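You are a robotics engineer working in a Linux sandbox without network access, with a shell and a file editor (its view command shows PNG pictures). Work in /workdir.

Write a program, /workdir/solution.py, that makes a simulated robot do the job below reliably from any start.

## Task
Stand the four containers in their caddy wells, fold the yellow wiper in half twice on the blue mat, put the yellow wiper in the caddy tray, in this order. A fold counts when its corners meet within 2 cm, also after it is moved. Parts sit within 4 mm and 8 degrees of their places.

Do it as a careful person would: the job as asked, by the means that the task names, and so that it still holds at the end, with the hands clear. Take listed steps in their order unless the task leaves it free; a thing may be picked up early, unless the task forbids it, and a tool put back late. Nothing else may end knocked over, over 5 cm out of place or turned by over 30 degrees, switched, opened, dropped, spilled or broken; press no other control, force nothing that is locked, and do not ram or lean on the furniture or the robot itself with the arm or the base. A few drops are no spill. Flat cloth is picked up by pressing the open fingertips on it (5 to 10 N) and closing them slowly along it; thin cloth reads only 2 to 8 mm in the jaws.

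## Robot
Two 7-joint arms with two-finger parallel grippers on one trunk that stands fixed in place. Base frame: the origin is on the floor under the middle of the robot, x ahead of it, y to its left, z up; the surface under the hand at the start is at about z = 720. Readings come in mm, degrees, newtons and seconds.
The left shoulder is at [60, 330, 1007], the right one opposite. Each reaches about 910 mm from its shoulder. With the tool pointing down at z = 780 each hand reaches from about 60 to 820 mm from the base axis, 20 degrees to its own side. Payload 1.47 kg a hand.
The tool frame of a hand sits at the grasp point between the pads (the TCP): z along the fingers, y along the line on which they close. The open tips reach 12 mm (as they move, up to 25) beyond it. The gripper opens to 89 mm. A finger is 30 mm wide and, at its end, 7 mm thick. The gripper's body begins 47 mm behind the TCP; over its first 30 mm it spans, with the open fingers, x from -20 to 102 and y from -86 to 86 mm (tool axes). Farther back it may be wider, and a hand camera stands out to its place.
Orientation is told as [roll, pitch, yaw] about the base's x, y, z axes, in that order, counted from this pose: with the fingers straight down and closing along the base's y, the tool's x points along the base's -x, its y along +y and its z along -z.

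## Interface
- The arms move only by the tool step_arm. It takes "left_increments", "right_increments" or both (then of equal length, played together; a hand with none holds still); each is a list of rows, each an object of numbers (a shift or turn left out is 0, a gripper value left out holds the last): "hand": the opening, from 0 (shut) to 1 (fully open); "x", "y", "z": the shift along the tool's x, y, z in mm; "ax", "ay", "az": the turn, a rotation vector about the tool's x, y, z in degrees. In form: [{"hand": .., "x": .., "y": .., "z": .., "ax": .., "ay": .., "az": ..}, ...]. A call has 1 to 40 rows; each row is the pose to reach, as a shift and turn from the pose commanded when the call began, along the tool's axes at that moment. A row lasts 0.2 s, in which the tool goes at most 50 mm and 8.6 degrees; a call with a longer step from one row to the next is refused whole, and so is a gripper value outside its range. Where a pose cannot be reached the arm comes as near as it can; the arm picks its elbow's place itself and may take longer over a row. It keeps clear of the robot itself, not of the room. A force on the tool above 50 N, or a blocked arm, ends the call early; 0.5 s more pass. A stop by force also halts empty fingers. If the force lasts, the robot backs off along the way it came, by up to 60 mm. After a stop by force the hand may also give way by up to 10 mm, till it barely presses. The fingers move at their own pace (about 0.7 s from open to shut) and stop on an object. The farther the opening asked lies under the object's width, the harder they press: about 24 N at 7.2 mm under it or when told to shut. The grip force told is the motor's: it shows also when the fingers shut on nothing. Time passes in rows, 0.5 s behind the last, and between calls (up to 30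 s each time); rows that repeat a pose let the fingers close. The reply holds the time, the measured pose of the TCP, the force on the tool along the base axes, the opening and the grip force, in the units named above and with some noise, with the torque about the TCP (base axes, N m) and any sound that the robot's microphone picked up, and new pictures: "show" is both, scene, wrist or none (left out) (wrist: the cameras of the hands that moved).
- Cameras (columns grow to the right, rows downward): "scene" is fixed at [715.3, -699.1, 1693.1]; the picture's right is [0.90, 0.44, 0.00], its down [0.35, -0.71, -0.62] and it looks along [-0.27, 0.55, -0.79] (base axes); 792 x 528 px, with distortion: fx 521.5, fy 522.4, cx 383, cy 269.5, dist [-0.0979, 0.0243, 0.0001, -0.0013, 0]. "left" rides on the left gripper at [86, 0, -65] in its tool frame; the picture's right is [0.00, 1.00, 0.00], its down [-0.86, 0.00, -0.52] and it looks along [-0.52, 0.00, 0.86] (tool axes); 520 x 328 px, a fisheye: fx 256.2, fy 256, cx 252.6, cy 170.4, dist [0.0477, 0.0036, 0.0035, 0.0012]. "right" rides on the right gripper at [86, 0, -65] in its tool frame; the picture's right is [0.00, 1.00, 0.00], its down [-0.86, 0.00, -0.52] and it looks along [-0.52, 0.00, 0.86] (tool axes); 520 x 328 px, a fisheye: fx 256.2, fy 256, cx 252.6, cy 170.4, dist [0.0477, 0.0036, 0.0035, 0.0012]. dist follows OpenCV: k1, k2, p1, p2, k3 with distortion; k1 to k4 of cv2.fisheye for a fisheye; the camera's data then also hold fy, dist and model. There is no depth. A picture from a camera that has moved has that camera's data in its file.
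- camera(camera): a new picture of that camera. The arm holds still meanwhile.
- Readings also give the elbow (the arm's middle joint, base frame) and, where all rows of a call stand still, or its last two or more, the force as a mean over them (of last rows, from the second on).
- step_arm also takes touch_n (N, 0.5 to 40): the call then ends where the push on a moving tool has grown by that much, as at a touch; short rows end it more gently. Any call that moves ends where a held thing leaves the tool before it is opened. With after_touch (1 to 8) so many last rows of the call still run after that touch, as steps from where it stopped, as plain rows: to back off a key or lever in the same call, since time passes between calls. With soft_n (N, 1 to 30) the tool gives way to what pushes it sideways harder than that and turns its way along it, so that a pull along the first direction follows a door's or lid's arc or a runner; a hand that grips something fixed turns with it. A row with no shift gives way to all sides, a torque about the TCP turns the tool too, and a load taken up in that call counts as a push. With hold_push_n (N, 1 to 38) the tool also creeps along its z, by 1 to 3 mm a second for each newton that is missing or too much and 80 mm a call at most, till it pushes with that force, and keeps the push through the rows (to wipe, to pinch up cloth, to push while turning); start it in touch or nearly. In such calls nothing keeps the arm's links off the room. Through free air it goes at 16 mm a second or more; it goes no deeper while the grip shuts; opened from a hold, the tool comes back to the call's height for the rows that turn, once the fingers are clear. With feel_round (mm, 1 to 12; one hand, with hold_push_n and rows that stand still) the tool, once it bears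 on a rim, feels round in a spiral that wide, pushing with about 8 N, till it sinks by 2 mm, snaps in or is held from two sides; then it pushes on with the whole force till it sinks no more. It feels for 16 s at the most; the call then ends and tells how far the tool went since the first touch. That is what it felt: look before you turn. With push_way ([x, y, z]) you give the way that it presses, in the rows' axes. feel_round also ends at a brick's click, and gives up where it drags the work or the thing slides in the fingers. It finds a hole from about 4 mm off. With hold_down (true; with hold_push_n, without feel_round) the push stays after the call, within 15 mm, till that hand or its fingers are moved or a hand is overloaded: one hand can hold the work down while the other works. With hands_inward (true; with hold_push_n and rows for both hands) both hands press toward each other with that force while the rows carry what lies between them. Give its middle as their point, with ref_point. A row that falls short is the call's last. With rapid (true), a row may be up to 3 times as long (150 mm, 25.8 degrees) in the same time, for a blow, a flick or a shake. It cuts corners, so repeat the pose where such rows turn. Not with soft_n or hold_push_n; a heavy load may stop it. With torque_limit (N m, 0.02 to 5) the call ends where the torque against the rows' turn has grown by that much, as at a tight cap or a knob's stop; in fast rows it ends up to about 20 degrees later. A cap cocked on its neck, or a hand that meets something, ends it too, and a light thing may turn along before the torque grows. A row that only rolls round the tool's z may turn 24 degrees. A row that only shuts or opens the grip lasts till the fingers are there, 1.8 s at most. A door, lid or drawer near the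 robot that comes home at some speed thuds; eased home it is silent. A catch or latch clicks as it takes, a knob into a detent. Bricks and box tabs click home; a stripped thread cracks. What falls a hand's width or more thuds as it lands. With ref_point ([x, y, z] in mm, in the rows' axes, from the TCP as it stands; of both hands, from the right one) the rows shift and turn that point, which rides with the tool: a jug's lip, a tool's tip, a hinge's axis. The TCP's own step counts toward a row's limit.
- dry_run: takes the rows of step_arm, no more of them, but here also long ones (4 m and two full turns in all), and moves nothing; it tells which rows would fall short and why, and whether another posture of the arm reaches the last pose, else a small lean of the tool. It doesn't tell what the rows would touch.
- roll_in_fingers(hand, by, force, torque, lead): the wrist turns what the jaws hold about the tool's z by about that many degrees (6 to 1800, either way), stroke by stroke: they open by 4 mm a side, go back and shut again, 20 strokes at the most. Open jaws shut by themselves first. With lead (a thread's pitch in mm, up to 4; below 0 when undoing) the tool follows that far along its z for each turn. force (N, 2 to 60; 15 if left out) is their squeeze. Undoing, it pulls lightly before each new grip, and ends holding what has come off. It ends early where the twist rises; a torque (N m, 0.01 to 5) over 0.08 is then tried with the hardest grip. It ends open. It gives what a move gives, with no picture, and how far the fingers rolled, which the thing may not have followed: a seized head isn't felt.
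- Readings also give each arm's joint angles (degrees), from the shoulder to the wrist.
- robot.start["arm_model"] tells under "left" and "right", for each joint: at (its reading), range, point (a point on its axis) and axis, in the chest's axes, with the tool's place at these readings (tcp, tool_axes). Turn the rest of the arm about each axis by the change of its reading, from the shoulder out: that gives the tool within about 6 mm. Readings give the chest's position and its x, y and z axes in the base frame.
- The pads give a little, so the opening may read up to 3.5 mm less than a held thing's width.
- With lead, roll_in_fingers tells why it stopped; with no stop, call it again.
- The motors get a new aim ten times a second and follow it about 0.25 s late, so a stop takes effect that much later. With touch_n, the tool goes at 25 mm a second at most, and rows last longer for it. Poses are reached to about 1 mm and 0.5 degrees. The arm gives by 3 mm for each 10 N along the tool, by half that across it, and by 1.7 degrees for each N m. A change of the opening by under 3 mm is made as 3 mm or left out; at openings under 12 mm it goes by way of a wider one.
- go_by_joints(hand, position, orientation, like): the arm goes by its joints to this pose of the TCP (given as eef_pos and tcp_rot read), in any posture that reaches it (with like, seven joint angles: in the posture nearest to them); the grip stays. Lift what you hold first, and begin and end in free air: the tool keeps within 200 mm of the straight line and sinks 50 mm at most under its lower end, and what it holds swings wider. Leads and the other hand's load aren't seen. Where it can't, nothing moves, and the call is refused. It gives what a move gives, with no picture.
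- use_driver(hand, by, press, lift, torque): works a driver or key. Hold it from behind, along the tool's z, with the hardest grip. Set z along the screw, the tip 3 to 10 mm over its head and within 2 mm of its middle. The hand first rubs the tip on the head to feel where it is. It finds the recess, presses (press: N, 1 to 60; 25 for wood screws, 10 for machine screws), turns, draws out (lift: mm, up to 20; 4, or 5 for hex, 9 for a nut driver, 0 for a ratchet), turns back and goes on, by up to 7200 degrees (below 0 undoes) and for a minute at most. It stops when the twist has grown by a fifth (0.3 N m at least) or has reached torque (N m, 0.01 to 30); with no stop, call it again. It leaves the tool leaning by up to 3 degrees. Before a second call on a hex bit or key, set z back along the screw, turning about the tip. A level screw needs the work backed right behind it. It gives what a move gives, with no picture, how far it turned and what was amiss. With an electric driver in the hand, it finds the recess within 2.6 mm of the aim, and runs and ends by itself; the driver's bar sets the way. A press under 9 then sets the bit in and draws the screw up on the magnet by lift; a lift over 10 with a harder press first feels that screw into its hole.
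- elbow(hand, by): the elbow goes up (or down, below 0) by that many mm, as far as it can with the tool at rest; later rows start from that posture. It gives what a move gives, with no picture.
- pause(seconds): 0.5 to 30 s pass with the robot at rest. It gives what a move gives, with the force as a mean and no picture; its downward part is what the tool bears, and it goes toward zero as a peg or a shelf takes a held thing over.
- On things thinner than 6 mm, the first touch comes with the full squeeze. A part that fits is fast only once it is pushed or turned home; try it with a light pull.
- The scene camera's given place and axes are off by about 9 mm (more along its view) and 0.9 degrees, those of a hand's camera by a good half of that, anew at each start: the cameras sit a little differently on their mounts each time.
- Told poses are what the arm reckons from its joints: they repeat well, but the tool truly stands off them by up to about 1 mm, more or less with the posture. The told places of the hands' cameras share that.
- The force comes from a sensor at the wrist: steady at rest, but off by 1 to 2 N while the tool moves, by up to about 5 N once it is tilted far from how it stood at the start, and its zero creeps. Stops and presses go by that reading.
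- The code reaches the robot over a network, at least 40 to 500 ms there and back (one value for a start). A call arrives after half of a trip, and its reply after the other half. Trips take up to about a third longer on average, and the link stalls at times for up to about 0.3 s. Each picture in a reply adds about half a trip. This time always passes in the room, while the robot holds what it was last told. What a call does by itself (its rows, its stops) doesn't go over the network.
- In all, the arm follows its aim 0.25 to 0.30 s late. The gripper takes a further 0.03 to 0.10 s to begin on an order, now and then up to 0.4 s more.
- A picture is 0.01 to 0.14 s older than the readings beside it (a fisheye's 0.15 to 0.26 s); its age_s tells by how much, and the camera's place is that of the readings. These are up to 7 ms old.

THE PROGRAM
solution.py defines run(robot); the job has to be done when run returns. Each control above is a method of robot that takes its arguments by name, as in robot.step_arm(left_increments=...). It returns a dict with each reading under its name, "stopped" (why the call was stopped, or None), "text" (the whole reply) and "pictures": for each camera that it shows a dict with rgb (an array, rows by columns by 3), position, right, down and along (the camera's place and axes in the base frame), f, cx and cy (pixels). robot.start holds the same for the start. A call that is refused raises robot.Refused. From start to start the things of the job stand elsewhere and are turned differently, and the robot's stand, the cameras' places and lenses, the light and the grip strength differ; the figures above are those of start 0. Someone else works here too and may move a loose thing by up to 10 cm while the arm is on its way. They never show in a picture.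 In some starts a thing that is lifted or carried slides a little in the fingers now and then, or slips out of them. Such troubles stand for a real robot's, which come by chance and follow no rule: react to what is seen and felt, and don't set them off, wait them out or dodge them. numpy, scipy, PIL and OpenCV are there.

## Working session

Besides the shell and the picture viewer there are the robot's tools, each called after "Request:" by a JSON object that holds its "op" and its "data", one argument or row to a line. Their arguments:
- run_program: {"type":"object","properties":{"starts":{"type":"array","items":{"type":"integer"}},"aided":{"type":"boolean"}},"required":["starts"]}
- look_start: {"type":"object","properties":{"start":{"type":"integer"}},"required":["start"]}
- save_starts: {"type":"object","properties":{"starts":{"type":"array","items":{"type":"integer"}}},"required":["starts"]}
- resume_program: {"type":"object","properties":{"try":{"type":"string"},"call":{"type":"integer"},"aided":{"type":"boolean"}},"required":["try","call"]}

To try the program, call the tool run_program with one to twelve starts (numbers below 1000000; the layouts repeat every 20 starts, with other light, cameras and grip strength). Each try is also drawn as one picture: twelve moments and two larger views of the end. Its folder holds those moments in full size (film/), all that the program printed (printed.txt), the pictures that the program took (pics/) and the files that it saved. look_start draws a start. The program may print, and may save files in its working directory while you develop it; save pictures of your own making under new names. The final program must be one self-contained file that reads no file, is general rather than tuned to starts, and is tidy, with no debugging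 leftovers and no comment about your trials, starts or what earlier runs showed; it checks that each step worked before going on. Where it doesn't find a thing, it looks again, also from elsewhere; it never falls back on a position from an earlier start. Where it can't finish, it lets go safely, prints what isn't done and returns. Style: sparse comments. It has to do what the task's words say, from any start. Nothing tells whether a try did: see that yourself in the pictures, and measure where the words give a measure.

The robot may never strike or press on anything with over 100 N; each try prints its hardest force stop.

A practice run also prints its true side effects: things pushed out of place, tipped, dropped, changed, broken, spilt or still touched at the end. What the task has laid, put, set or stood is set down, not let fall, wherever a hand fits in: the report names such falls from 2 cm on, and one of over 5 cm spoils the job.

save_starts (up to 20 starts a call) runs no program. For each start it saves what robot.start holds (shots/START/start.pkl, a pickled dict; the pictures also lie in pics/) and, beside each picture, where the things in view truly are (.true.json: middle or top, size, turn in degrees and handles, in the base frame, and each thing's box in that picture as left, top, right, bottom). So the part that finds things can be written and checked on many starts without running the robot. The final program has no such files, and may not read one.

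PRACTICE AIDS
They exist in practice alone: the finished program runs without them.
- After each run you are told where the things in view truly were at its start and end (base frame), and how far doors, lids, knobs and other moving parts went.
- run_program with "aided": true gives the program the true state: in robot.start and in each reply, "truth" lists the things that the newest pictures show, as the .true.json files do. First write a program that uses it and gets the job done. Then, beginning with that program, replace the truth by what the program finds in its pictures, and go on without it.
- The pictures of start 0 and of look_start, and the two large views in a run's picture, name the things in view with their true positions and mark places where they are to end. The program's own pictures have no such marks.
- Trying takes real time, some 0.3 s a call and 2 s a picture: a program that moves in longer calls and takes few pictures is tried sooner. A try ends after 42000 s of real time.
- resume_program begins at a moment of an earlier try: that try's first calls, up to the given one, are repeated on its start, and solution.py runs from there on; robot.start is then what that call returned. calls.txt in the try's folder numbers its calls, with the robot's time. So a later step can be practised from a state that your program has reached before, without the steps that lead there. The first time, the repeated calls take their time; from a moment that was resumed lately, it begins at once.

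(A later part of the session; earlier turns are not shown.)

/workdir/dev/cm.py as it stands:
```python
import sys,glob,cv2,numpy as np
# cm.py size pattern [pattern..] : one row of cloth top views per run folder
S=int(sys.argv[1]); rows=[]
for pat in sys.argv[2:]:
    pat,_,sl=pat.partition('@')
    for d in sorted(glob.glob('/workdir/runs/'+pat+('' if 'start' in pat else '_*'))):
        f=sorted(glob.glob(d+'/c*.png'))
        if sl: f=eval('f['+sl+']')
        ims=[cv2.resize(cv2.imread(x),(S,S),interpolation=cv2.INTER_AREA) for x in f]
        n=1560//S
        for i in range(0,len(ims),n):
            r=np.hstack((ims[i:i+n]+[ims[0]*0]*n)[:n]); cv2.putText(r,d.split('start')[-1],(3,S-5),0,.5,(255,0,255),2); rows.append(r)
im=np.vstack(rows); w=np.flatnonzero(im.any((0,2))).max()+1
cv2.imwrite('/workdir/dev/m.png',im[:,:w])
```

```bash
cd /workdir; python3 dev/cm.py 260 044_start10@1:7 044_start11@10:16; grep -h "  T v.* r[1-5]\|edge" runs/044_start10/log.txt | cut -c1-140; grep -h "  T v.* r[3-8]\|edge (" runs/044_start11/log.txt | cut -c1-140; for s in 6 7 1 3 8 9; do echo s$s; grep -h -A1 "  T v.* r[0-9]" runs/044_start$s/log.txt | grep -B1 square | grep -v "^--" | sed 's/\[\[.*\]\]//' | paste - - | cut -c1-140; done
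```

```text
  edge None
  T v38 r1 [[603,-144,725],[598,149,721],[331,167,726],[326,-114,721]] d [293,268,281,279,413,378] 0.95
  edge (np.float64(0.86), 1)
  T v39 r2 [[603,-150,723],[602,144,721],[321,160,724],[325,-121,721]] d [294,281,281,280,419,383] 0.98
  edge (np.float64(0.51), 1)
  T v40 r3 [[600,-148,723],[605,146,721],[357,187,724],[326,-93,721]] d [294,251,282,279,414,367] 0.94
  edge (np.float64(0.73), 1)
  T v41 r4 [[604,-144,724],[596,147,721],[349,183,723],[330,-98,721]] d [291,250,282,278,415,362] 0.93
  edge (np.float64(0.67), 1)
  T v42 r5 [[362,-146,723],[347,147,723],[549,175,721],[557,-109,733]] d [293,204,284,199,372,331] 0.80
  edge None
  edge None
  edge None
  edge None
  edge (np.float64(0.67), -1)
  T v42 r3 [[267,143,721],[516,88,722],[482,-173,721],[295,-113,721]] d [255,263,196,258,382,299] 0.79
  edge (np.float64(0.65), 1)
  T v43 r4 [[295,147,721],[542,146,722],[542,-142,721],[305,-119,721]] d [247,288,238,266,380,356] 0.87
  edge (np.float64(0.87), 1)
  T v44 r5 [[296,143,721],[552,143,722],[509,-143,721],[299,-116,721]] d [256,289,212,259,357,362] 0.87
  edge (np.float64(0.68), 1)
  T v45 r6 [[528,80,732],[313,142,724],[274,-140,737],[438,-191,723]] d [224,285,172,286,336,356] 0.76
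  edge (np.float64(0.67), -1)
  T v46 r7 [[510,105,731],[280,141,744],[275,-134,736],[444,-172,721]] d [233,275,174,285,335,354] 0.77
  edge (np.float64(0.48), -1)
  T v47 r8 [[492,165,731],[266,145,740],[274,-135,724],[502,-122,722]] d [227,281,228,287,371,357] 0.85
  edge (np.float64(0.69), 1)
s6
  T v34 r0  d [80,189,151,92,168,167] 0.30	  square  [165.8 105.8 121.2 201.3] [215.4 192.1] 0.28
  T v39 r2  d [295,291,292,294,416,412] 0.99	  square  [289.5 288.4 288.2 285.6] [404.2 410.1] 0.96
  T v41 r4  d [296,296,293,289,418,412] 1.00	  square  [290.3 284.3 288.1 291.5] [405.2 411. ] 0.96
  T v42 r5  d [295,282,295,289,412,410] 0.97	  square  [290.4 284.2 290.9 277.8] [403.  405.6] 0.94
  T v43 r6  d [294,290,296,293,419,410] 0.99	  square  [290.3 287.1 291.3 285.7] [403.1 413.1] 0.96
  T v44 r7  d [296,284,295,294,416,411] 0.98	  square  [292.1 289.3 289.9 279.1] [404.  409.5] 0.95
  T v45 r8  d [292,239,298,232,379,376] 0.90	  square  [293.7 258.  295.4 261.8] [394.5 391.1] 0.87
s7
  T v62 r2  d [287,284,265,292,406,392] 0.94	  square  [284.1 287.6 263.7 283.5] [387.5 403.4] 0.92
  T v63 r3  d [294,295,288,292,414,413] 1.00	  square  [292.9 288.2 285.  292.3] [408.3 410.8] 0.97
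  T v64 r4  d [294,294,293,284,415,409] 0.99	  square  [292.1 280.3 288.  291. ] [402.6 411.4] 0.96
  T v65 r5  d [296,240,294,235,379,378] 0.90	  square  [292.4 260.6 293.6 265.4] [395.6 391.8] 0.87
  T v66 r6  d [292,282,291,288,407,409] 0.98	  square  [293.3 286.1 290.1 280.6] [407.4 405.8] 0.95
  T v67 r7  d [297,291,292,297,417,416] 1.00	  square  [292.4 294.2 294.3 288. ] [414.5 412. ] 0.98
  T v77 r8  d [66,20,44,9,50,60] 0.24	  square  [150.8 132.7 138.1 148. ] [211.2 190.6] 0.24
s1
  T v51 r6  d [257,291,288,289,409,386] 0.93	  square  [288.2 255.3 284.6 284. ] [378.8 406.9] 0.91
s3
  T v45 r3  d [298,293,287,293,412,416] 0.99	  square  [293.  291.  282.8 289.2] [411.7 405.6] 0.96
  T v46 r4  d [297,281,289,294,412,409] 0.99	  square  [292.3 292.4 285.1 278.3] [405.2 406.5] 0.95
  T v47 r5  d [292,207,292,229,373,356] 0.84	  square  [288.5 257.2 299.  233.8] [386.7 378.5] 0.82
  T v48 r6  d [296,295,298,296,419,419] 1.00	  square  [294.3 291.8 292.8 290.4] [411.9 414.9] 0.98
s8
  T v53 r1  d [297,121,259,256,181,355] 0.62	  square  [295.6 250.3 283.3 120.3] [352.8 320.1] 0.61
  T v54 r2  d [294,290,291,239,373,413] 0.91	  square  [289.8 254.3 287.9 289.2] [409.3 382.6] 0.89
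  T v55 r3  d [296,287,294,286,408,415] 0.98	  square  [296.3 284.  291.7 284.7] [409.5 408.5] 0.96
  T v57 r5  d [293,290,296,285,410,413] 0.98	  square  [291.5 282.6 291.6 285.4] [407.3 406.8] 0.95
  T v58 r6  d [292,292,297,295,418,414] 1.00	  square  [290.5 289.7 293.  286.1] [407.2 412.6] 0.96
  T v68 r7  d [16,24,45,5,41,20] 0.26	  square  [143.2 161.8 141.4 146.6] [217.3 201.8] 0.26
s9
  T v67 r6  d [280,295,293,289,410,408] 0.97	  square  [293.6 288.8 290.4 283.8] [409.9 407.9] 0.95
  T v68 r7  d [282,295,289,296,412,410] 0.95	  square  [294.  284.8 292.5 281.9] [409.  406.6] 0.95
```

View /workdir/dev/m.png

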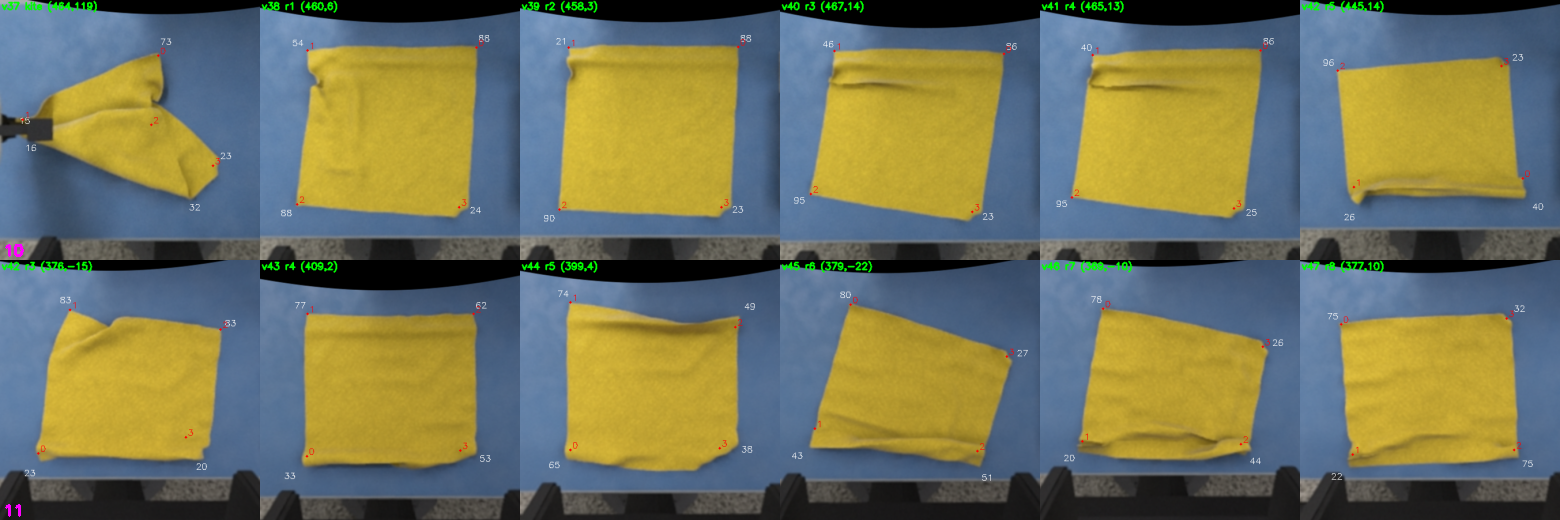

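```bash
cd /workdir; ls; ls dev runs | head -120; wc -l src/*.py dev/*.py; cat mk.sh
```

```text
__pycache__
dev
mk.sh
pics
runs
shots
solution.py
src
start0
dev:
L.py
cm.py
dbg.py
e1.py
e10.py
e11.py
e12.py
e13.py
e14.py
e2.py
e3.py
e4.py
e5.py
e6.py
e7.py
e8.py
e9.py
geo.py
lib0.py
m.png
m1.py
m2.py
m3.py
m4.py
mont.py
pm.py
s1.py
sheet.py
sheet_left_0.png
sheet_left_10.png
sheet_right_0.png
sheet_right_10.png
sheet_scene_0.png
sheet_scene_12.png
sheet_scene_16.png
sheet_scene_4.png
sheet_scene_8.png
t1.py
t2.py
t3.py
t4.py
t5.py
t_sag.py
vm.py
x1.py
x2.py
zm.py

runs:
002_start0
003_start5
004_start5
005_start5
006_start5
007_start5
008_start5
009_start5
010_start5
011_start5
012_start7
013_start5
014_start5
015_start5
016_start5
017_start5
018_start0
018_start13
018_start14
018_start2
018_start6
018_start7
019_start0
019_start6
020_start0
021_start1
021_start13
021_start17
021_start19
021_start2
021_start6
022_start1
022_start13
022_start14
022_start4
022_start5
022_start6
023_start13
024_start5
025_start5
026_start5
027_start5
028_start6
029_start6
030_start6
031_start4
032_start4
033_start4
034_start4
035_start4
036_start4
037_start4
038_start4
039_start4
040_start4
041_start4
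042_start4
043_start4
044_start0
044_start1
044_start10
044_start11
044_start13
044_start2
044_start3
044_start5
044_start6
044_start7
044_start8
044_start9
   237 src/p1_base.py
   369 src/p2_vision.py
   521 src/p3_bench.py
   365 src/p4_cloth.py
     9 dev/L.py
    14 dev/cm.py
    73 dev/dbg.py
    19 dev/e1.py
    21 dev/e10.py
    30 dev/e11.py
    30 dev/e12.py
    20 dev/e13.py
    31 dev/e14.py
    28 dev/e2.py
    25 dev/e3.py
    14 dev/e4.py
    39 dev/e5.py
    24 dev/e6.py
    22 dev/e7.py
    19 dev/e8.py
    14 dev/e9.py
    20 dev/geo.py
   204 dev/lib0.py
     6 dev/m1.py
    42 dev/m2.py
    12 dev/m3.py
    16 dev/m4.py
    13 dev/mont.py
     9 dev/pm.py
    21 dev/s1.py
    23 dev/sheet.py
    22 dev/t1.py
    39 dev/t2.py
    23 dev/t3.py
    13 dev/t4.py
    29 dev/t5.py
    12 dev/t_sag.py
    13 dev/vm.py
    24 dev/x1.py
    30 dev/x2.py
    15 dev/zm.py
  2510 total
#!/bin/sh
cd /workdir; cat src/p*.py dev/dbg.py "$@" > solution.py; python3 -m py_compile solution.py
```

```bash
cd /workdir; cat src/p1_base.py
```

```text
"""Stand four containers in their wells, fold the wiper twice and put it in the tray.

Lengths are in mm, angles in degrees, all in the base frame.
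"""
import itertools
from collections import namedtuple

import cv2
import numpy as np
from scipy import ndimage
from scipy.optimize import least_squares, minimize
from scipy.spatial.transform import Rotation

HANDS = ("left", "right")
SIDE = {"left": 1, "right": -1}
SHOULDER = {"left": np.array([60.0, 330.0, 1007.0]), "right": np.array([60.0, -330.0, 1007.0])}
ARM_SPAN, WRIST_BACK, WRIST_SIDE = 649.0, 247.0, 76.0
CAMERA_MOUNT = np.array([86.0, 0.0, -65.0])
JAW_SPAN, FINGERTIP = 89.0, 24.0
MAT_Z, MAT_DEPTH = 720.0, 410.0
VIEW_PITCH = 19.0

# A tool pose: yaw 0 has the camera on the robot's side, pitch tips the fingers toward the camera, roll sideways.
Pose = namedtuple("Pose", "x y z yaw pitch roll", defaults=(0.0, 0.0))


class Trouble(Exception):
    """A step did not work and may be tried again."""


def heading(angle):
    return np.array([np.cos(np.radians(angle)), np.sin(np.radians(angle))])


def bearing(v):
    return np.degrees(np.arctan2(v[1], v[0]))


def wrap(angle, period=360.0):
    return (angle + period / 2) % period - period / 2


def norm(v):
    return np.linalg.norm(v, axis=-1)


def unit(v):
    return v / max(norm(v), 1e-9)


def lift(xy, z):
    xy = np.asarray(xy, float)
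    return np.concatenate([xy, np.broadcast_to(z, xy.shape[:-1])[..., None]], -1)


def tool_axes(yaw, pitch=0.0, roll=0.0):
    return Rotation.from_euler("xyz", [roll, pitch, yaw], degrees=True).as_matrix() @ np.diag([-1.0, 1.0, -1.0])


def azimuth(hand, xy):
    return bearing(np.asarray(xy[:2]) - SHOULDER[hand][:2])


def wrist_turn(hand, pose):
    """Turn of the last joint from its middle, which has the camera pointing away from the shoulder."""
    return wrap(pose.yaw - azimuth(hand, pose) - 180)


def reach_margin(hand, pose):
    along = tool_axes(*pose[3:])[:, 2]
    q = np.array(pose[:3]) - WRIST_BACK * along - SHOULDER[hand]
    span = np.hypot(q @ along, norm(q - (q @ along) * along) - WRIST_SIDE)
    return min(ARM_SPAN - span, span - 170)


def reachable(hand, pose, margin=12.0, turn=155.0):
    return reach_margin(hand, pose) > margin and abs(wrist_turn(hand, pose)) < turn


def within_reach(hand, pose):
    """The pose, tilted outward about the fingertips as far as the arm needs to reach it."""
    axes = tool_axes(*pose[3:])
    tips, hinge = pose[:3] + FINGERTIP * axes[:, 2], lift(heading(azimuth(hand, pose) - 90), 0)
    for tilt in np.arange(0, 36, 1.0):
        leaned = Rotation.from_rotvec(tilt * hinge, degrees=True).as_matrix() @ axes
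        roll, pitch, yaw = Rotation.from_matrix(leaned * [-1, 1, -1]).as_euler("xyz", degrees=True)
        found = Pose(*(tips - FINGERTIP * leaned[:, 2]), pose.yaw + wrap(yaw - pose.yaw), pitch, roll)
        if reach_margin(hand, found) > 15:
            break
    return found


def view_pose(xy, height, yaw, pitch=VIEW_PITCH):
    """The pose that puts the hand's camera this high over a point of the mat."""
    return Pose(*(lift(xy, MAT_Z + height) - tool_axes(yaw, pitch) @ CAMERA_MOUNT), yaw, pitch)


class View:
    """A fisheye picture with its camera; `mount` corrects the camera's told place and axes."""

    def __init__(self, picture, mount=np.zeros(6)):
        self.picture = picture
        self.rgb = np.asarray(picture["rgb"], np.float32)
        self.remount(mount)

    def remount(self, mount):
        told = np.array([self.picture[k] for k in ("right", "down", "along")], float).T
        self.origin = np.array(self.picture["position"], float) + told @ mount[:3]
        self.axes = told @ Rotation.from_rotvec(mount[3:], degrees=True).as_matrix()

    def _radius(self, t):
        k, s = self.picture["dist"], t * t
        return t * (1 + s * (k[0] + s * (k[1] + s * (k[2] + s * k[3]))))

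    def project(self, points):
        c, q = self.picture, (np.asarray(points, float) - self.origin) @ self.axes
        r = np.maximum(np.hypot(q[..., 0], q[..., 1]), 1e-9)
        scale = self._radius(np.arctan2(r, q[..., 2])) / r
        return q[..., :2] * scale[..., None] * [c["f"], c["fy"]] + [c["cx"], c["cy"]]

    def rays(self, pixels):
        c = self.picture
        q = (np.asarray(pixels, float) - [c["cx"], c["cy"]]) / [c["f"], c["fy"]]
        r = np.maximum(norm(q), 1e-9)
        grid = np.linspace(0, 1.5, 600)
        t = np.interp(r, self._radius(grid), grid)
        return lift(q * (np.sin(t) / r)[..., None], np.cos(t)) @ self.axes.T

    def on_plane(self, pixels, z):
        d = self.rays(pixels)
        return self.origin[:2] + d[..., :2] * ((z - self.origin[2]) / np.minimum(d[..., 2], -1e-3))[..., None]

    def sees(self, points, border):
        uv = self.project(points)
        return np.all((uv > border) & (uv < np.array(self.rgb.shape[1::-1]) - border), -1)

    def sample(self, image, points):
        """The image's values at these points of the room, zero outside the picture."""
        uv = self.project(points)
        count = uv.size // 2
        padded = np.zeros((-(-count // 512) * 512, 2), np.float32)
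        padded[:count] = uv.reshape(-1, 2)
        out = cv2.remap(image, padded.reshape(-1, 512, 2), None, cv2.INTER_LINEAR)
        return out.reshape((-1,) + image.shape[2:])[:count].reshape(uv.shape[:-1] + image.shape[2:])


class Arms:
    """Straight moves in the base frame, for one hand or both."""

    def __init__(self, robot):
        self.robot = robot
        self.state = robot.start

    def read(self, hand, name):
        return np.array(self.state[f"{hand}_{name}"], float)

    def frame(self, hand):
        roll, pitch, yaw = self.read(hand, "tcp_rot")
        return self.read(hand, "eef_pos"), tool_axes(yaw, pitch, roll)

    def pose(self, hand):
        """The measured pose, its yaw counted the way that the wrist is wound."""
        position, (roll, pitch, yaw) = self.read(hand, "eef_pos"), self.read(hand, "tcp_rot")
        wound = azimuth(hand, position) + 180 + SIDE[hand] * self.read(hand, "joint angles")[6]
        return Pose(*position, wound + wrap(yaw - wound), pitch, roll)

    def width(self, hand):
        return float(self.read(hand, "grip_width"))

    def rows(self, hand, poses, opening=None):
        position, axes = self.frame(hand)
        rows = []
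        for pose in poses:
            shift = axes.T @ (np.array(pose[:3]) - position)
            turn = Rotation.from_matrix(axes.T @ tool_axes(*pose[3:])).as_rotvec(degrees=True)
            rows.append(dict(zip(("x", "y", "z", "ax", "ay", "az"), map(float, [*shift, *turn]))))
            if opening is not None:
                rows[-1]["hand"] = float(np.clip(opening / JAW_SPAN, 0, 1))
        return rows

    def send(self, rows, **options):
        self.state = self.robot.step_arm(**{f"{h}_increments": r for h, r in rows.items()}, **options)
        short(self)  #D
        return self.state["stopped"]

    def play(self, tracks, opening=None, **options):
        for first in range(0, len(next(iter(tracks.values()))), 40):
            stopped = self.send({h: self.rows(h, t[first:first + 40], opening) for h, t in tracks.items()}, **options)
            if stopped:
                return stopped
        return None

    def move(self, goals, speed=200.0, opening=None, rest=0, **options):
        """Go straight to the goals, turning the wrists the way round that keeps off their stops."""
        legs, steps = {}, 1
        for hand, goal in goals.items():
            start = np.array(self.pose(hand))
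            end = np.array(goal._replace(yaw=azimuth(hand, goal) + 180 + wrist_turn(hand, goal)))
            legs[hand] = start, end
            steps = max(steps, norm(end[:3] - start[:3]) / (0.2 * speed), norm(end[3:] - start[3:]) / 8)
        shares = np.r_[np.linspace(0, 1, int(np.ceil(steps)) + 1)[1:], np.ones(rest)]
        return self.play({h: [Pose(*(a + (b - a) * s)) for s in shares] for h, (a, b) in legs.items()},
                         opening, **options)

    def go(self, goals, **options):
        stopped = self.move(goals, **options)
        short = [h for h, goal in goals.items() if norm(self.read(h, "eef_pos") - goal[:3]) > 8]
        if stopped or short:
            raise Trouble(f"a move ended early ({stopped or 'out of reach'})")

    def rise(self, hands, z, **options):
        low = {h: self.pose(h)._replace(z=z) for h in hands if self.pose(h).z < z - 2}
        if low:
            self.move(low, **options)

    def grip(self, hands, opening):
        return self.send({h: [{"hand": float(np.clip(opening / JAW_SPAN, 0, 1))}] for h in hands})

    def feel_down(self, hand, z, force=4.0, speed=12.0):
        """Lower the hand to z or to a touch; tells whether it touched."""
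        return bool(self.move({hand: self.pose(hand)._replace(z=z)}, speed=speed, touch_n=force))

    def park(self, hands):
        """Bring the hands to their own sides, with the elbows up."""
        homes = {h: Pose(380.0, 550.0 if h == "left" else -480.0, 1020.0, 180.0) for h in hands}
        away = [h for h in hands if norm(self.read(h, "eef_pos") - homes[h][:3]) > 10]
        self.rise(away, 930.0)
        if away:
            self.move({h: homes[h] for h in away}, speed=240)
        for hand in away:
            if abs(self.read(hand, "joint angles")[2]) > 35 or norm(self.read(hand, "eef_pos") - homes[hand][:3]) > 10:
                like = [-SIDE[hand] * azimuth(hand, homes[hand]), -20, 0, 125, 0, 75, 0]
                try:
                    self.state = self.robot.go_by_joints(hand=hand, position=list(homes[hand][:3]),
                                                         orientation=[0, 0, 180], like=[float(a) for a in like])
                except self.robot.Refused:
                    pass
```

```bash
cd /workdir; cat src/p4_cloth.py
```

```text
# ---------------------------------------------------------------- the wiper

PINCH_OPENINGS, PINCH_BACK, PINCH_IN = (44.0, 53.0, 62.0), 27.0, 14.0
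ONE_LAYER = 3.3
TOUCH_Z = 750.0
LAY_YAWS = (90, 270, 30, 180, 135, 225)

# Two hands on a line that runs from the right to the left one. `left` and `right` are their yaws counted from that
# line, so that 0 and 180 have the cameras face each other; `lean` tips the fingers across the line.
Pair = namedtuple("Pair", "x y line gap z left right lean", defaults=(0.0, 180.0, 0.0))


def pair_poses(pair):
    poses = {}
    for hand in HANDS:
        turn = getattr(pair, hand)
        spot = np.array(pair[:2]) + SIDE[hand] * pair.gap / 2 * heading(pair.line)
        poses[hand] = Pose(*spot, pair.z, pair.line + turn, 0.0, -pair.lean * np.cos(np.radians(turn)))
    return poses


def shifted(pair, ahead, **changes):
    """The pair, moved across its line."""
    x, y = np.array(pair[:2]) + ahead * heading(pair.line - 90)
    return pair._replace(x=x, y=y, **changes)


class Wiper:
    """Looks at the wiper and handles it with one hand or both."""

    def __init__(self, bench):
        self.bench, self.arms = bench, bench.arms
        self.spot = bench.heap.mean(0) if len(bench.heap) else np.array([bench.middle, 0.0])
        self.near_edge = bench.middle - MAT_DEPTH / 2
        self.lane = max(0.0, bench.caddy[1] + 340)
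        bench.heap = np.zeros((0, 2))

    def look(self, tag="", hands=HANDS, height=400):
        """The wiper's outline, from over its middle."""
        for attempt in range(4):
            options = [(h, view_pose(self.spot, height + 15 * attempt, yaw)) for h in hands for yaw in (180, 150, 210)]
            hand, pose = max(options, key=lambda o: min(reach_margin(*o), 40) - 0.1 * abs(o[1].yaw - 180) - SIDE[o[0]])
            self.make_room([h for h in hands if h != hand], self.spot[1])
            outline = Outline(self.bench.look_from({hand: pose})[hand], self.spot, self.near_edge)
            shift, self.spot = norm(outline.middle - self.spot), outline.middle
            show(tag, outline, self)  #D
            if outline.whole and shift < 90:
                break
        return outline

    def make_room(self, hands, y):
        """Take these hands well to their own sides of y."""
        aside = {h: self.arms.pose(h)._replace(x=400, y=y + 350 * SIDE[h], z=980, pitch=0, roll=0) for h in hands
                 if SIDE[h] * (self.arms.pose(h).y - y) < 330}
        self.arms.rise(aside, TRAVEL_Z)
        if aside:
            self.arms.move({h: p._replace(yaw=azimuth(h, p) + 180 + np.clip(wrist_turn(h, p), -110, 110))
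                            for h, p in aside.items()}, speed=240)

    def held(self, hand):
        return 0.9 < self.arms.width(hand) < 30

    def can_pinch(self, hand, pose):
        bench = self.bench
        return (reachable(hand, pose) and reachable(hand, pose._replace(z=880.0)) and pose.x > self.near_edge + 10
                and bench.clearance([pose], PINCH_OPENINGS[0], bench.obstacles())[0] > 5)

    def pinch(self, poses, openings=PINCH_OPENINGS, push=7):
        """Press the open fingertips on the cloth and shut them along it, wider where that gathered nothing."""
        arms = self.arms
        arms.rise(poses, 880.0)
        arms.go({h: p._replace(z=880.0) for h, p in poses.items()}, opening=openings[0], speed=240)
        for opening in openings:
            arms.go({h: p._replace(z=775.0) for h, p in poses.items()}, opening=opening)
            arms.move({h: p._replace(z=TOUCH_Z + 2) for h, p in poses.items()}, speed=80)
            ramp = [opening] * 4 + list(np.arange(opening - 9, 13, -9)) + [0.0]
            arms.send({h: [{"hand": float(w / JAW_SPAN)} for w in ramp] for h in poses}, hold_push_n=push)
            note("  pinch", opening, {h: (arms.width(h), float(arms.read(h, "gripper_force")), float(arms.pose(h).z)) for h in poses})  #D
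            poses = {h: p for h, p in poses.items() if not self.held(h)}
            if not poses:
                return
        raise Trouble("the fingers gathered no cloth")

    def release(self, hands, opening=40.0):
        self.arms.grip(hands, opening)
        self.arms.rise(hands, 860.0)

    def let_go(self):
        """Draw whatever is still held down onto the mat and open the hands."""
        arms = self.arms
        holding = [h for h in HANDS if self.held(h)]
        free = [h for h in HANDS if h not in holding]
        if free:
            self.release(free)
        if holding:
            poses = {h: arms.pose(h) for h in holding}
            middle = np.mean([p[:3] for p in poses.values()], 0)
            shift = np.array([min(self.bench.middle, 540), self.lane + 120]) - middle[:2]
            shift = shift * min(1, (middle[2] - TOUCH_Z) / max(norm(shift), 1))
            self.make_room(free, middle[1] + shift[1] / 2)
            arms.move({h: Pose(*(p[:2] + shift), TOUCH_Z + 10, p.yaw) for h, p in poses.items()}, speed=110)
            self.spot = middle[:2] + shift / 2
            self.release(holding, 49)

    def pair(self):
        left, right = (self.arms.pose(h) for h in HANDS)
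        middle, across = (np.array(left[:3]) + right[:3]) / 2, np.array(left[:2]) - right[:2]
        line = wrap(bearing(across) - 90) + 90
        return Pair(*middle[:2], line, norm(across), middle[2], left.yaw - line, right.yaw - line)

    def sweep(self, pairs, speed=110.0):
        """Move both hands through these places, holding the wiper."""
        tracks = {h: [] for h in HANDS}
        for a, b in zip(np.array(pairs), np.array(pairs[1:])):
            way = Pair(*(b - a))
            turn = max(abs(way.line + way.left), abs(way.line + way.right), abs(way.line)) + abs(way.lean)
            steps = int(np.ceil(max(norm([way.x, way.y, way.gap, way.z]) / (0.2 * speed), turn / 6, 1)))
            for share in np.linspace(0, 1, steps + 1)[1:]:
                for hand, pose in pair_poses(Pair(*(a + (b - a) * share))).items():
                    tracks[hand].append(within_reach(hand, pose))
        stopped = self.arms.play(tracks)
        if stopped or not all(self.held(h) for h in HANDS):
            raise Trouble(f"the wiper slipped out ({stopped})")
        if any(norm(self.arms.read(h, "eef_pos") - tracks[h][-1][:3]) > 10 for h in HANDS):
            raise Trouble("the hands fell short")


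class Spreading:
    """Lays the wiper out flat: one hand finds a corner, the other a neighbouring one, and both draw it onto the mat."""

    def __init__(self, wiper):
        self.wiper, self.arms, self.bench = wiper, wiper.arms, wiper.bench
        self.lay_yaws = itertools.cycle(LAY_YAWS)
        self.last_held = None
        self.last_area, self.stuck = 0.0, 0

    def stretch(self, pair):
        """Draw the hands apart till the cloth between them is taut."""
        def pull():
            return (self.arms.read("right", "force") - self.arms.read("left", "force"))[:2] @ heading(pair.line) / 2
        slack = pull()
        while pull() - slack < 0.9 and pair.gap < 385:
            wider = pair._replace(gap=pair.gap + (12 if pair.gap < 240 or pair.gap > 290 else 6))
            self.wiper.sweep([pair, wider], 50)
            pair = wider
        note("  stretch", pair.gap, pull(), slack)  #D
        return pair._replace(gap=pair.gap - 4)

    def hang_and_lay(self, way):
        """Let the wiper hang taut from both hands, then draw it onto the mat, this way along x."""
        wiper, arms = self.wiper, self.arms
        centre = min(self.bench.middle - 10, wiper.near_edge + 175)
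        arms.move({h: arms.pose(h)._replace(z=800.0) for h in HANDS}, speed=100)
        start = wiper.pair()
        hang = Pair(np.clip(start.x, 330, 520), wiper.lane, 90, np.clip(start.gap - 4, 228, 250), 1055,
                    180 * (start.left > 90))
        wiper.sweep([start, start._replace(z=900.0, gap=hang.gap), hang], 140)
        hang = self.stretch(hang)
        peek("hang")  #D
        top = hang._replace(x=centre - way * 185, z=1030)
        low = hang._replace(x=centre + way * 105, z=775)
        wiper.sweep([hang, top, shifted(low, -way * 22), low, shifted(low, -way * 5, z=TOUCH_Z)])
        arms.send({h: [{"hand": 0.0}] * 4 for h in HANDS}, hold_push_n=3)
        rows, shares = {}, np.linspace(0, 1, 7)[1:]
        for hand in HANDS:
            here = arms.pose(hand)
            rows[hand] = arms.rows(hand, [here._replace(x=here.x + way * 26 * s) for s in shares])
            for row, share in zip(rows[hand], shares):
                row["hand"] = float(max(0.15, 0.55 * share))
        arms.send(rows, hold_push_n=3)
        arms.rise(HANDS, 860.0)
        wiper.spot, self.last_held = np.array([centre, wiper.lane]), np.array(low[:2])

    @staticmethod
    def corner_pose(corner, toward):
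        """The pinch at a corner that gathers a pleat along the edge which leads in this direction."""
        k = np.argmax(corner.legs @ toward)
        along = corner.legs[k]
        inward = heading(bearing(along) + (90, -90)[k])
        slant = corner.legs[1 - k] @ along / max(corner.legs[1 - k] @ inward, 0.4)
        spot = corner.tip + PINCH_BACK * inward + (PINCH_IN + PINCH_BACK * np.clip(slant, 0, 1)) * along
        return Pose(*spot, TOUCH_Z, bearing(along) + 180)

    def edge_pinches(self, outline):
        """The best pinches at both ends of one edge, with the way along x that their tips will point."""
        best = None
        for left, right in itertools.permutations(outline.corners()[:6], 2):
            span = left.tip - right.tip
            k = np.argmax(right.legs @ span)
            aligned = min(right.legs[k] @ unit(span), -left.legs[1 - k] @ unit(span))
            poses = {"left": self.corner_pose(left, -span), "right": self.corner_pose(right, span)}
            score = min(left.quality, right.quality, 0.6) - max(abs(norm(span) - CLOTH) - 5, 0) / 100 - 5 * (1 - aligned)
            if score > 0.15 and norm(span) > 255 and abs(wrap(bearing(span) - 90)) < 100:
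                score += 0.3 * unit(span)[1]
                if self.last_held is not None:
                    score += norm((left.tip + right.tip) / 2 - self.last_held) / 1500
                if all(self.wiper.can_pinch(h, p) for h, p in poses.items()) and (best is None or score > best[0]):
                    best = score, poses, (1, -1)[k]
        note("  edge", best and (round(best[0], 2), best[2]))  #D
        return best and best[1:]

    def take_corner(self, outline):
        """Pinch the cleanest corner with the left hand, rather not the one that it held last."""
        wiper = self.wiper
        options = [(c.quality, self.corner_pose(c, leg)) for c in outline.corners() for leg in c.legs]
        options = [(q + (0 if self.last_held is None else norm(p[:2] - self.last_held) / 600)
                    - abs(wrist_turn("left", p)) / 5000, p) for q, p in options if wiper.can_pinch("left", p)]
        if not options:
            raise Trouble("no corner of the wiper can be taken")
        quality, pose = max(options, key=lambda o: o[0])
        note("  single", quality, np.array(pose))  #D
        wiper.make_room(["right"], min(pose.y, -100))
        wiper.pinch({"left": pose})
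        self.arms.go({"left": pose._replace(z=900.0)}, speed=140)

    def draw_out(self, yaw):
        """Let the wiper hang from the left hand and draw it out to the left; gives the place of the held corner."""
        wiper = self.wiper
        x, y = min(self.bench.middle - 10, 535), max(-100, self.bench.caddy[1] + 160)
        top = Pose(min(x, 470), y + 10, 1115, yaw)
        wiper.make_room(["right"], y)
        for pose in (top, top._replace(y=y + 25, z=1085), Pose(x, y + 230, 925, yaw), Pose(x, y + 390, 790, yaw)):
            self.arms.go({"left": pose}, speed=150)
        if not wiper.held("left"):
            raise Trouble("the wiper slipped out")
        wiper.spot = np.array([x, y + 170])
        return np.array([x, y + 390])

    def neighbour(self, outline, held):
        """The pinch at a bare corner whose edge leads to the held one, with the way that its tip will point."""
        best = None
        for corner in outline.corners():
            span = held - corner.tip
            k = np.argmax(corner.legs @ span)
            score = corner.quality - 2 * max(0.93 - corner.legs[k] @ unit(span), 0)
            pose = self.corner_pose(corner, span)
            if 170 < norm(span) < 285 and score > (best[0] if best else 0.4) and self.wiper.can_pinch("right", pose):
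                best = score, pose, (1, -1)[k]
        note("  neighbour", best and (round(best[0], 2), np.array(best[1]), best[2]))  #D
        return best and best[1:]

    def by_one_corner(self, outline):
        wiper, arms = self.wiper, self.arms
        self.take_corner(outline)
        for _ in range(3 if arms.width("left") < ONE_LAYER else 1):
            held = self.draw_out(next(self.lay_yaws))
            found = self.neighbour(wiper.look("kite", ["right"]), held)
            if found:
                pose, way = found
                if norm(pose[:2] - held) < 225:
                    arms.move({"left": arms.pose("left")._replace(yaw=max(arms.pose("left").yaw, 230))})
                wiper.pinch({"right": pose})
                if arms.width("right") < ONE_LAYER:
                    return self.hang_and_lay(way)
                wiper.release(["right"])
        arms.move({"left": arms.pose("left")._replace(z=TOUCH_Z + 2)})
        wiper.release(["left"], 49)
        self.last_held = held

    def toss(self, outline):
        """Lift the wiper by the middle of its top layer, so that its folds fall open, and draw it onto the mat."""
        wiper, arms = self.wiper, self.arms
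        spots = plane_grid(outline.middle, 150, 15.0).reshape(-1, 2)
        spots = spots[outline.at(outline.depth, spots) > 22]
        spots = spots[np.argsort(norm(spots - outline.middle))]
        options = ((hand, Pose(*spot, TOUCH_Z, yaw)) for spot in spots for hand in HANDS for yaw in (180, 270, 90))
        hand, pose = next((o for o in options if wiper.can_pinch(*o)), (None, None))
        if hand is None:
            raise Trouble("the wiper cannot be taken where it lies")
        wiper.make_room([h for h in HANDS if h != hand], pose.y)
        wiper.pinch({hand: pose})
        x, way = min(self.bench.middle - 10, 520), SIDE[hand]
        arms.move({hand: within_reach(hand, pose._replace(z=1100.0))}, speed=140)
        wiper.make_room([h for h in HANDS if h != hand], wiper.lane)
        for y, z in ((-100, 1100), (-100, 1020), (150, TOUCH_Z + 10)):
            arms.go({hand: within_reach(hand, Pose(x, wiper.lane + 50 + way * y, z, pose.yaw))}, speed=150)
        wiper.release([hand], 49)
        wiper.spot = np.array([x, wiper.lane + 50])

    def step(self, outline):
        """One round of spreading; where the last one left a hem as it was, the wiper is laid on its other face."""
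        pinches = self.edge_pinches(outline)
        same = abs(outline.area - self.last_area) < 0.02 * CLOTH ** 2
        self.stuck, self.last_area = self.stuck + 1 if same else 0, outline.area
        note("  area", outline.area / CLOTH ** 2, "stuck", self.stuck, "t", self.arms.state["t"])  #D
        if self.stuck >= 3 or self.bench.in_tray(outline.points, -10).any():
            self.toss(outline)
        elif pinches and self.stuck < 2:
            self.wiper.pinch(pinches[0])
            self.hang_and_lay(-pinches[1] if self.stuck else pinches[1])
        else:
            self.by_one_corner(outline)


class Folding:
    """Folds the wiper in half by lifting it at both ends of the fold line and laying the halves down together."""

    def __init__(self, wiper):
        self.wiper, self.arms, self.bench = wiper, wiper.arms, wiper.bench

    @staticmethod
    def square(outline):
        """The corners of the wiper if it lies flat: far right, far left, near left and near right."""
        tips = np.array([c.tip for c in outline.corners()[:4] if c.quality > 0.3])
        if len(tips) < 4:
            return None
        tips = tips[np.argsort(wrap(bearing((tips - tips.mean(0)).T) - 90))]
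        sides = norm(tips - np.roll(tips, -1, 0))
        note("  square", tips.round().tolist(), sides, norm(tips[:2] - tips[2:]), outline.area / CLOTH ** 2)  #D
        return tips if np.all(np.abs(sides - CLOTH + 1) < 9) and outline.area > 0.95 * CLOTH ** 2 else None

    def fold(self, take, way, goal, opening, end_z=754.0, release=35.0, lean=25.0, push=8, speed=80, extra=28):
        """Pinch along the pair's line and lay both halves down so that the hands end at the goal."""
        wiper = self.wiper
        wiper.pinch(pair_poses(take), (opening,), push)
        drop = (CLOTH - opening) / 2 + 10
        hang = take._replace(z=TOUCH_Z + drop + 15)
        top = shifted(goal, -way * (drop + extra), z=hang.z)
        wiper.sweep([take, hang], 80)
        peek("fold hang")  #D
        wiper.sweep([hang, top], 80)
        peek("fold top")  #D
        wiper.sweep([top, goal._replace(z=end_z, lean=-way * lean)], speed)
        peek("fold laid")  #D
        wiper.release(HANDS, release)
        wiper.spot = np.array(shifted(goal, -way * CLOTH / 5)[:2])

    def first(self, tips, opening=44.0, **options):
        left, right = (tips[1] + tips[2]) / 2, (tips[0] + tips[3]) / 2
        take = Pair(*(left + right) / 2, bearing(left - right), norm(left - right) - 2 * PINCH_IN, TOUCH_Z, 180, 180)
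        centre = take._replace(x=max(420, self.wiper.near_edge + 176), y=self.wiper.lane, line=20)
        self.fold(take, 1, shifted(centre, 62), opening, **options)

    def strip(self, outline):
        """The middle, direction, length and width of the folded wiper."""
        middle, turn = outline.box()
        reach = np.array([np.median(outline.extent(middle, turn + a, np.linspace(-50, 50, 11))) for a in (0, 90, 180, 270)])
        middle = middle + turned((reach[:2] - reach[2:]) / 2, turn)
        note("  strip", middle, turn, reach[:2] + reach[2:])  #D
        return middle, turn, reach[:2] + reach[2:]

    def second(self, outline, inset=14.0, gap=122.0, opening=84.0, **options):
        middle, turn, size = self.strip(outline)
        middle = middle + (size[1] / 2 - inset - gap / 2) * heading(turn + 90)
        take = Pair(*middle, turn + 90, gap, TOUCH_Z, 180, 0)
        self.fold(take, -1, take._replace(x=max(self.wiper.near_edge + 85, 360), y=self.wiper.lane, line=90), opening, **options)

    def lay(self, outline, middle, turn, inset=12.0, opening=44.0, lean=25.0, push=8, release=35):
        """Lift the folded wiper by its fold, so that its layers hang straight, and lay it down at this place."""
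        wiper, arms = self.wiper, self.arms
        start, heads, size = self.strip(outline)
        take = Pose(*(start + turned([inset - size[0] / 2, 0], heads)), TOUCH_Z, heads + 270)
        wiper.make_room(["left"], max(take.y, middle[1]))
        wiper.pinch({"right": take}, (opening,), push)
        arms.move({"right": Pose(*(take[:2] + 60 * heading(heads)), 915, take.yaw)}, speed=70)
        peek("lifted")  #D
        floor = self.bench.ground(middle)
        for x, z, roll in ((80, 915, 0), (70, floor + 161, 0), (-70, floor + 34, lean)):
            arms.go({"right": within_reach("right", Pose(*(middle + x * heading(turn)), z, turn + 270, 0, roll))}, speed=80)
            if not wiper.held("right"):
                raise Trouble("the wiper slipped out")
        wiper.release(["right"], release)
        wiper.spot = np.array(middle)
```

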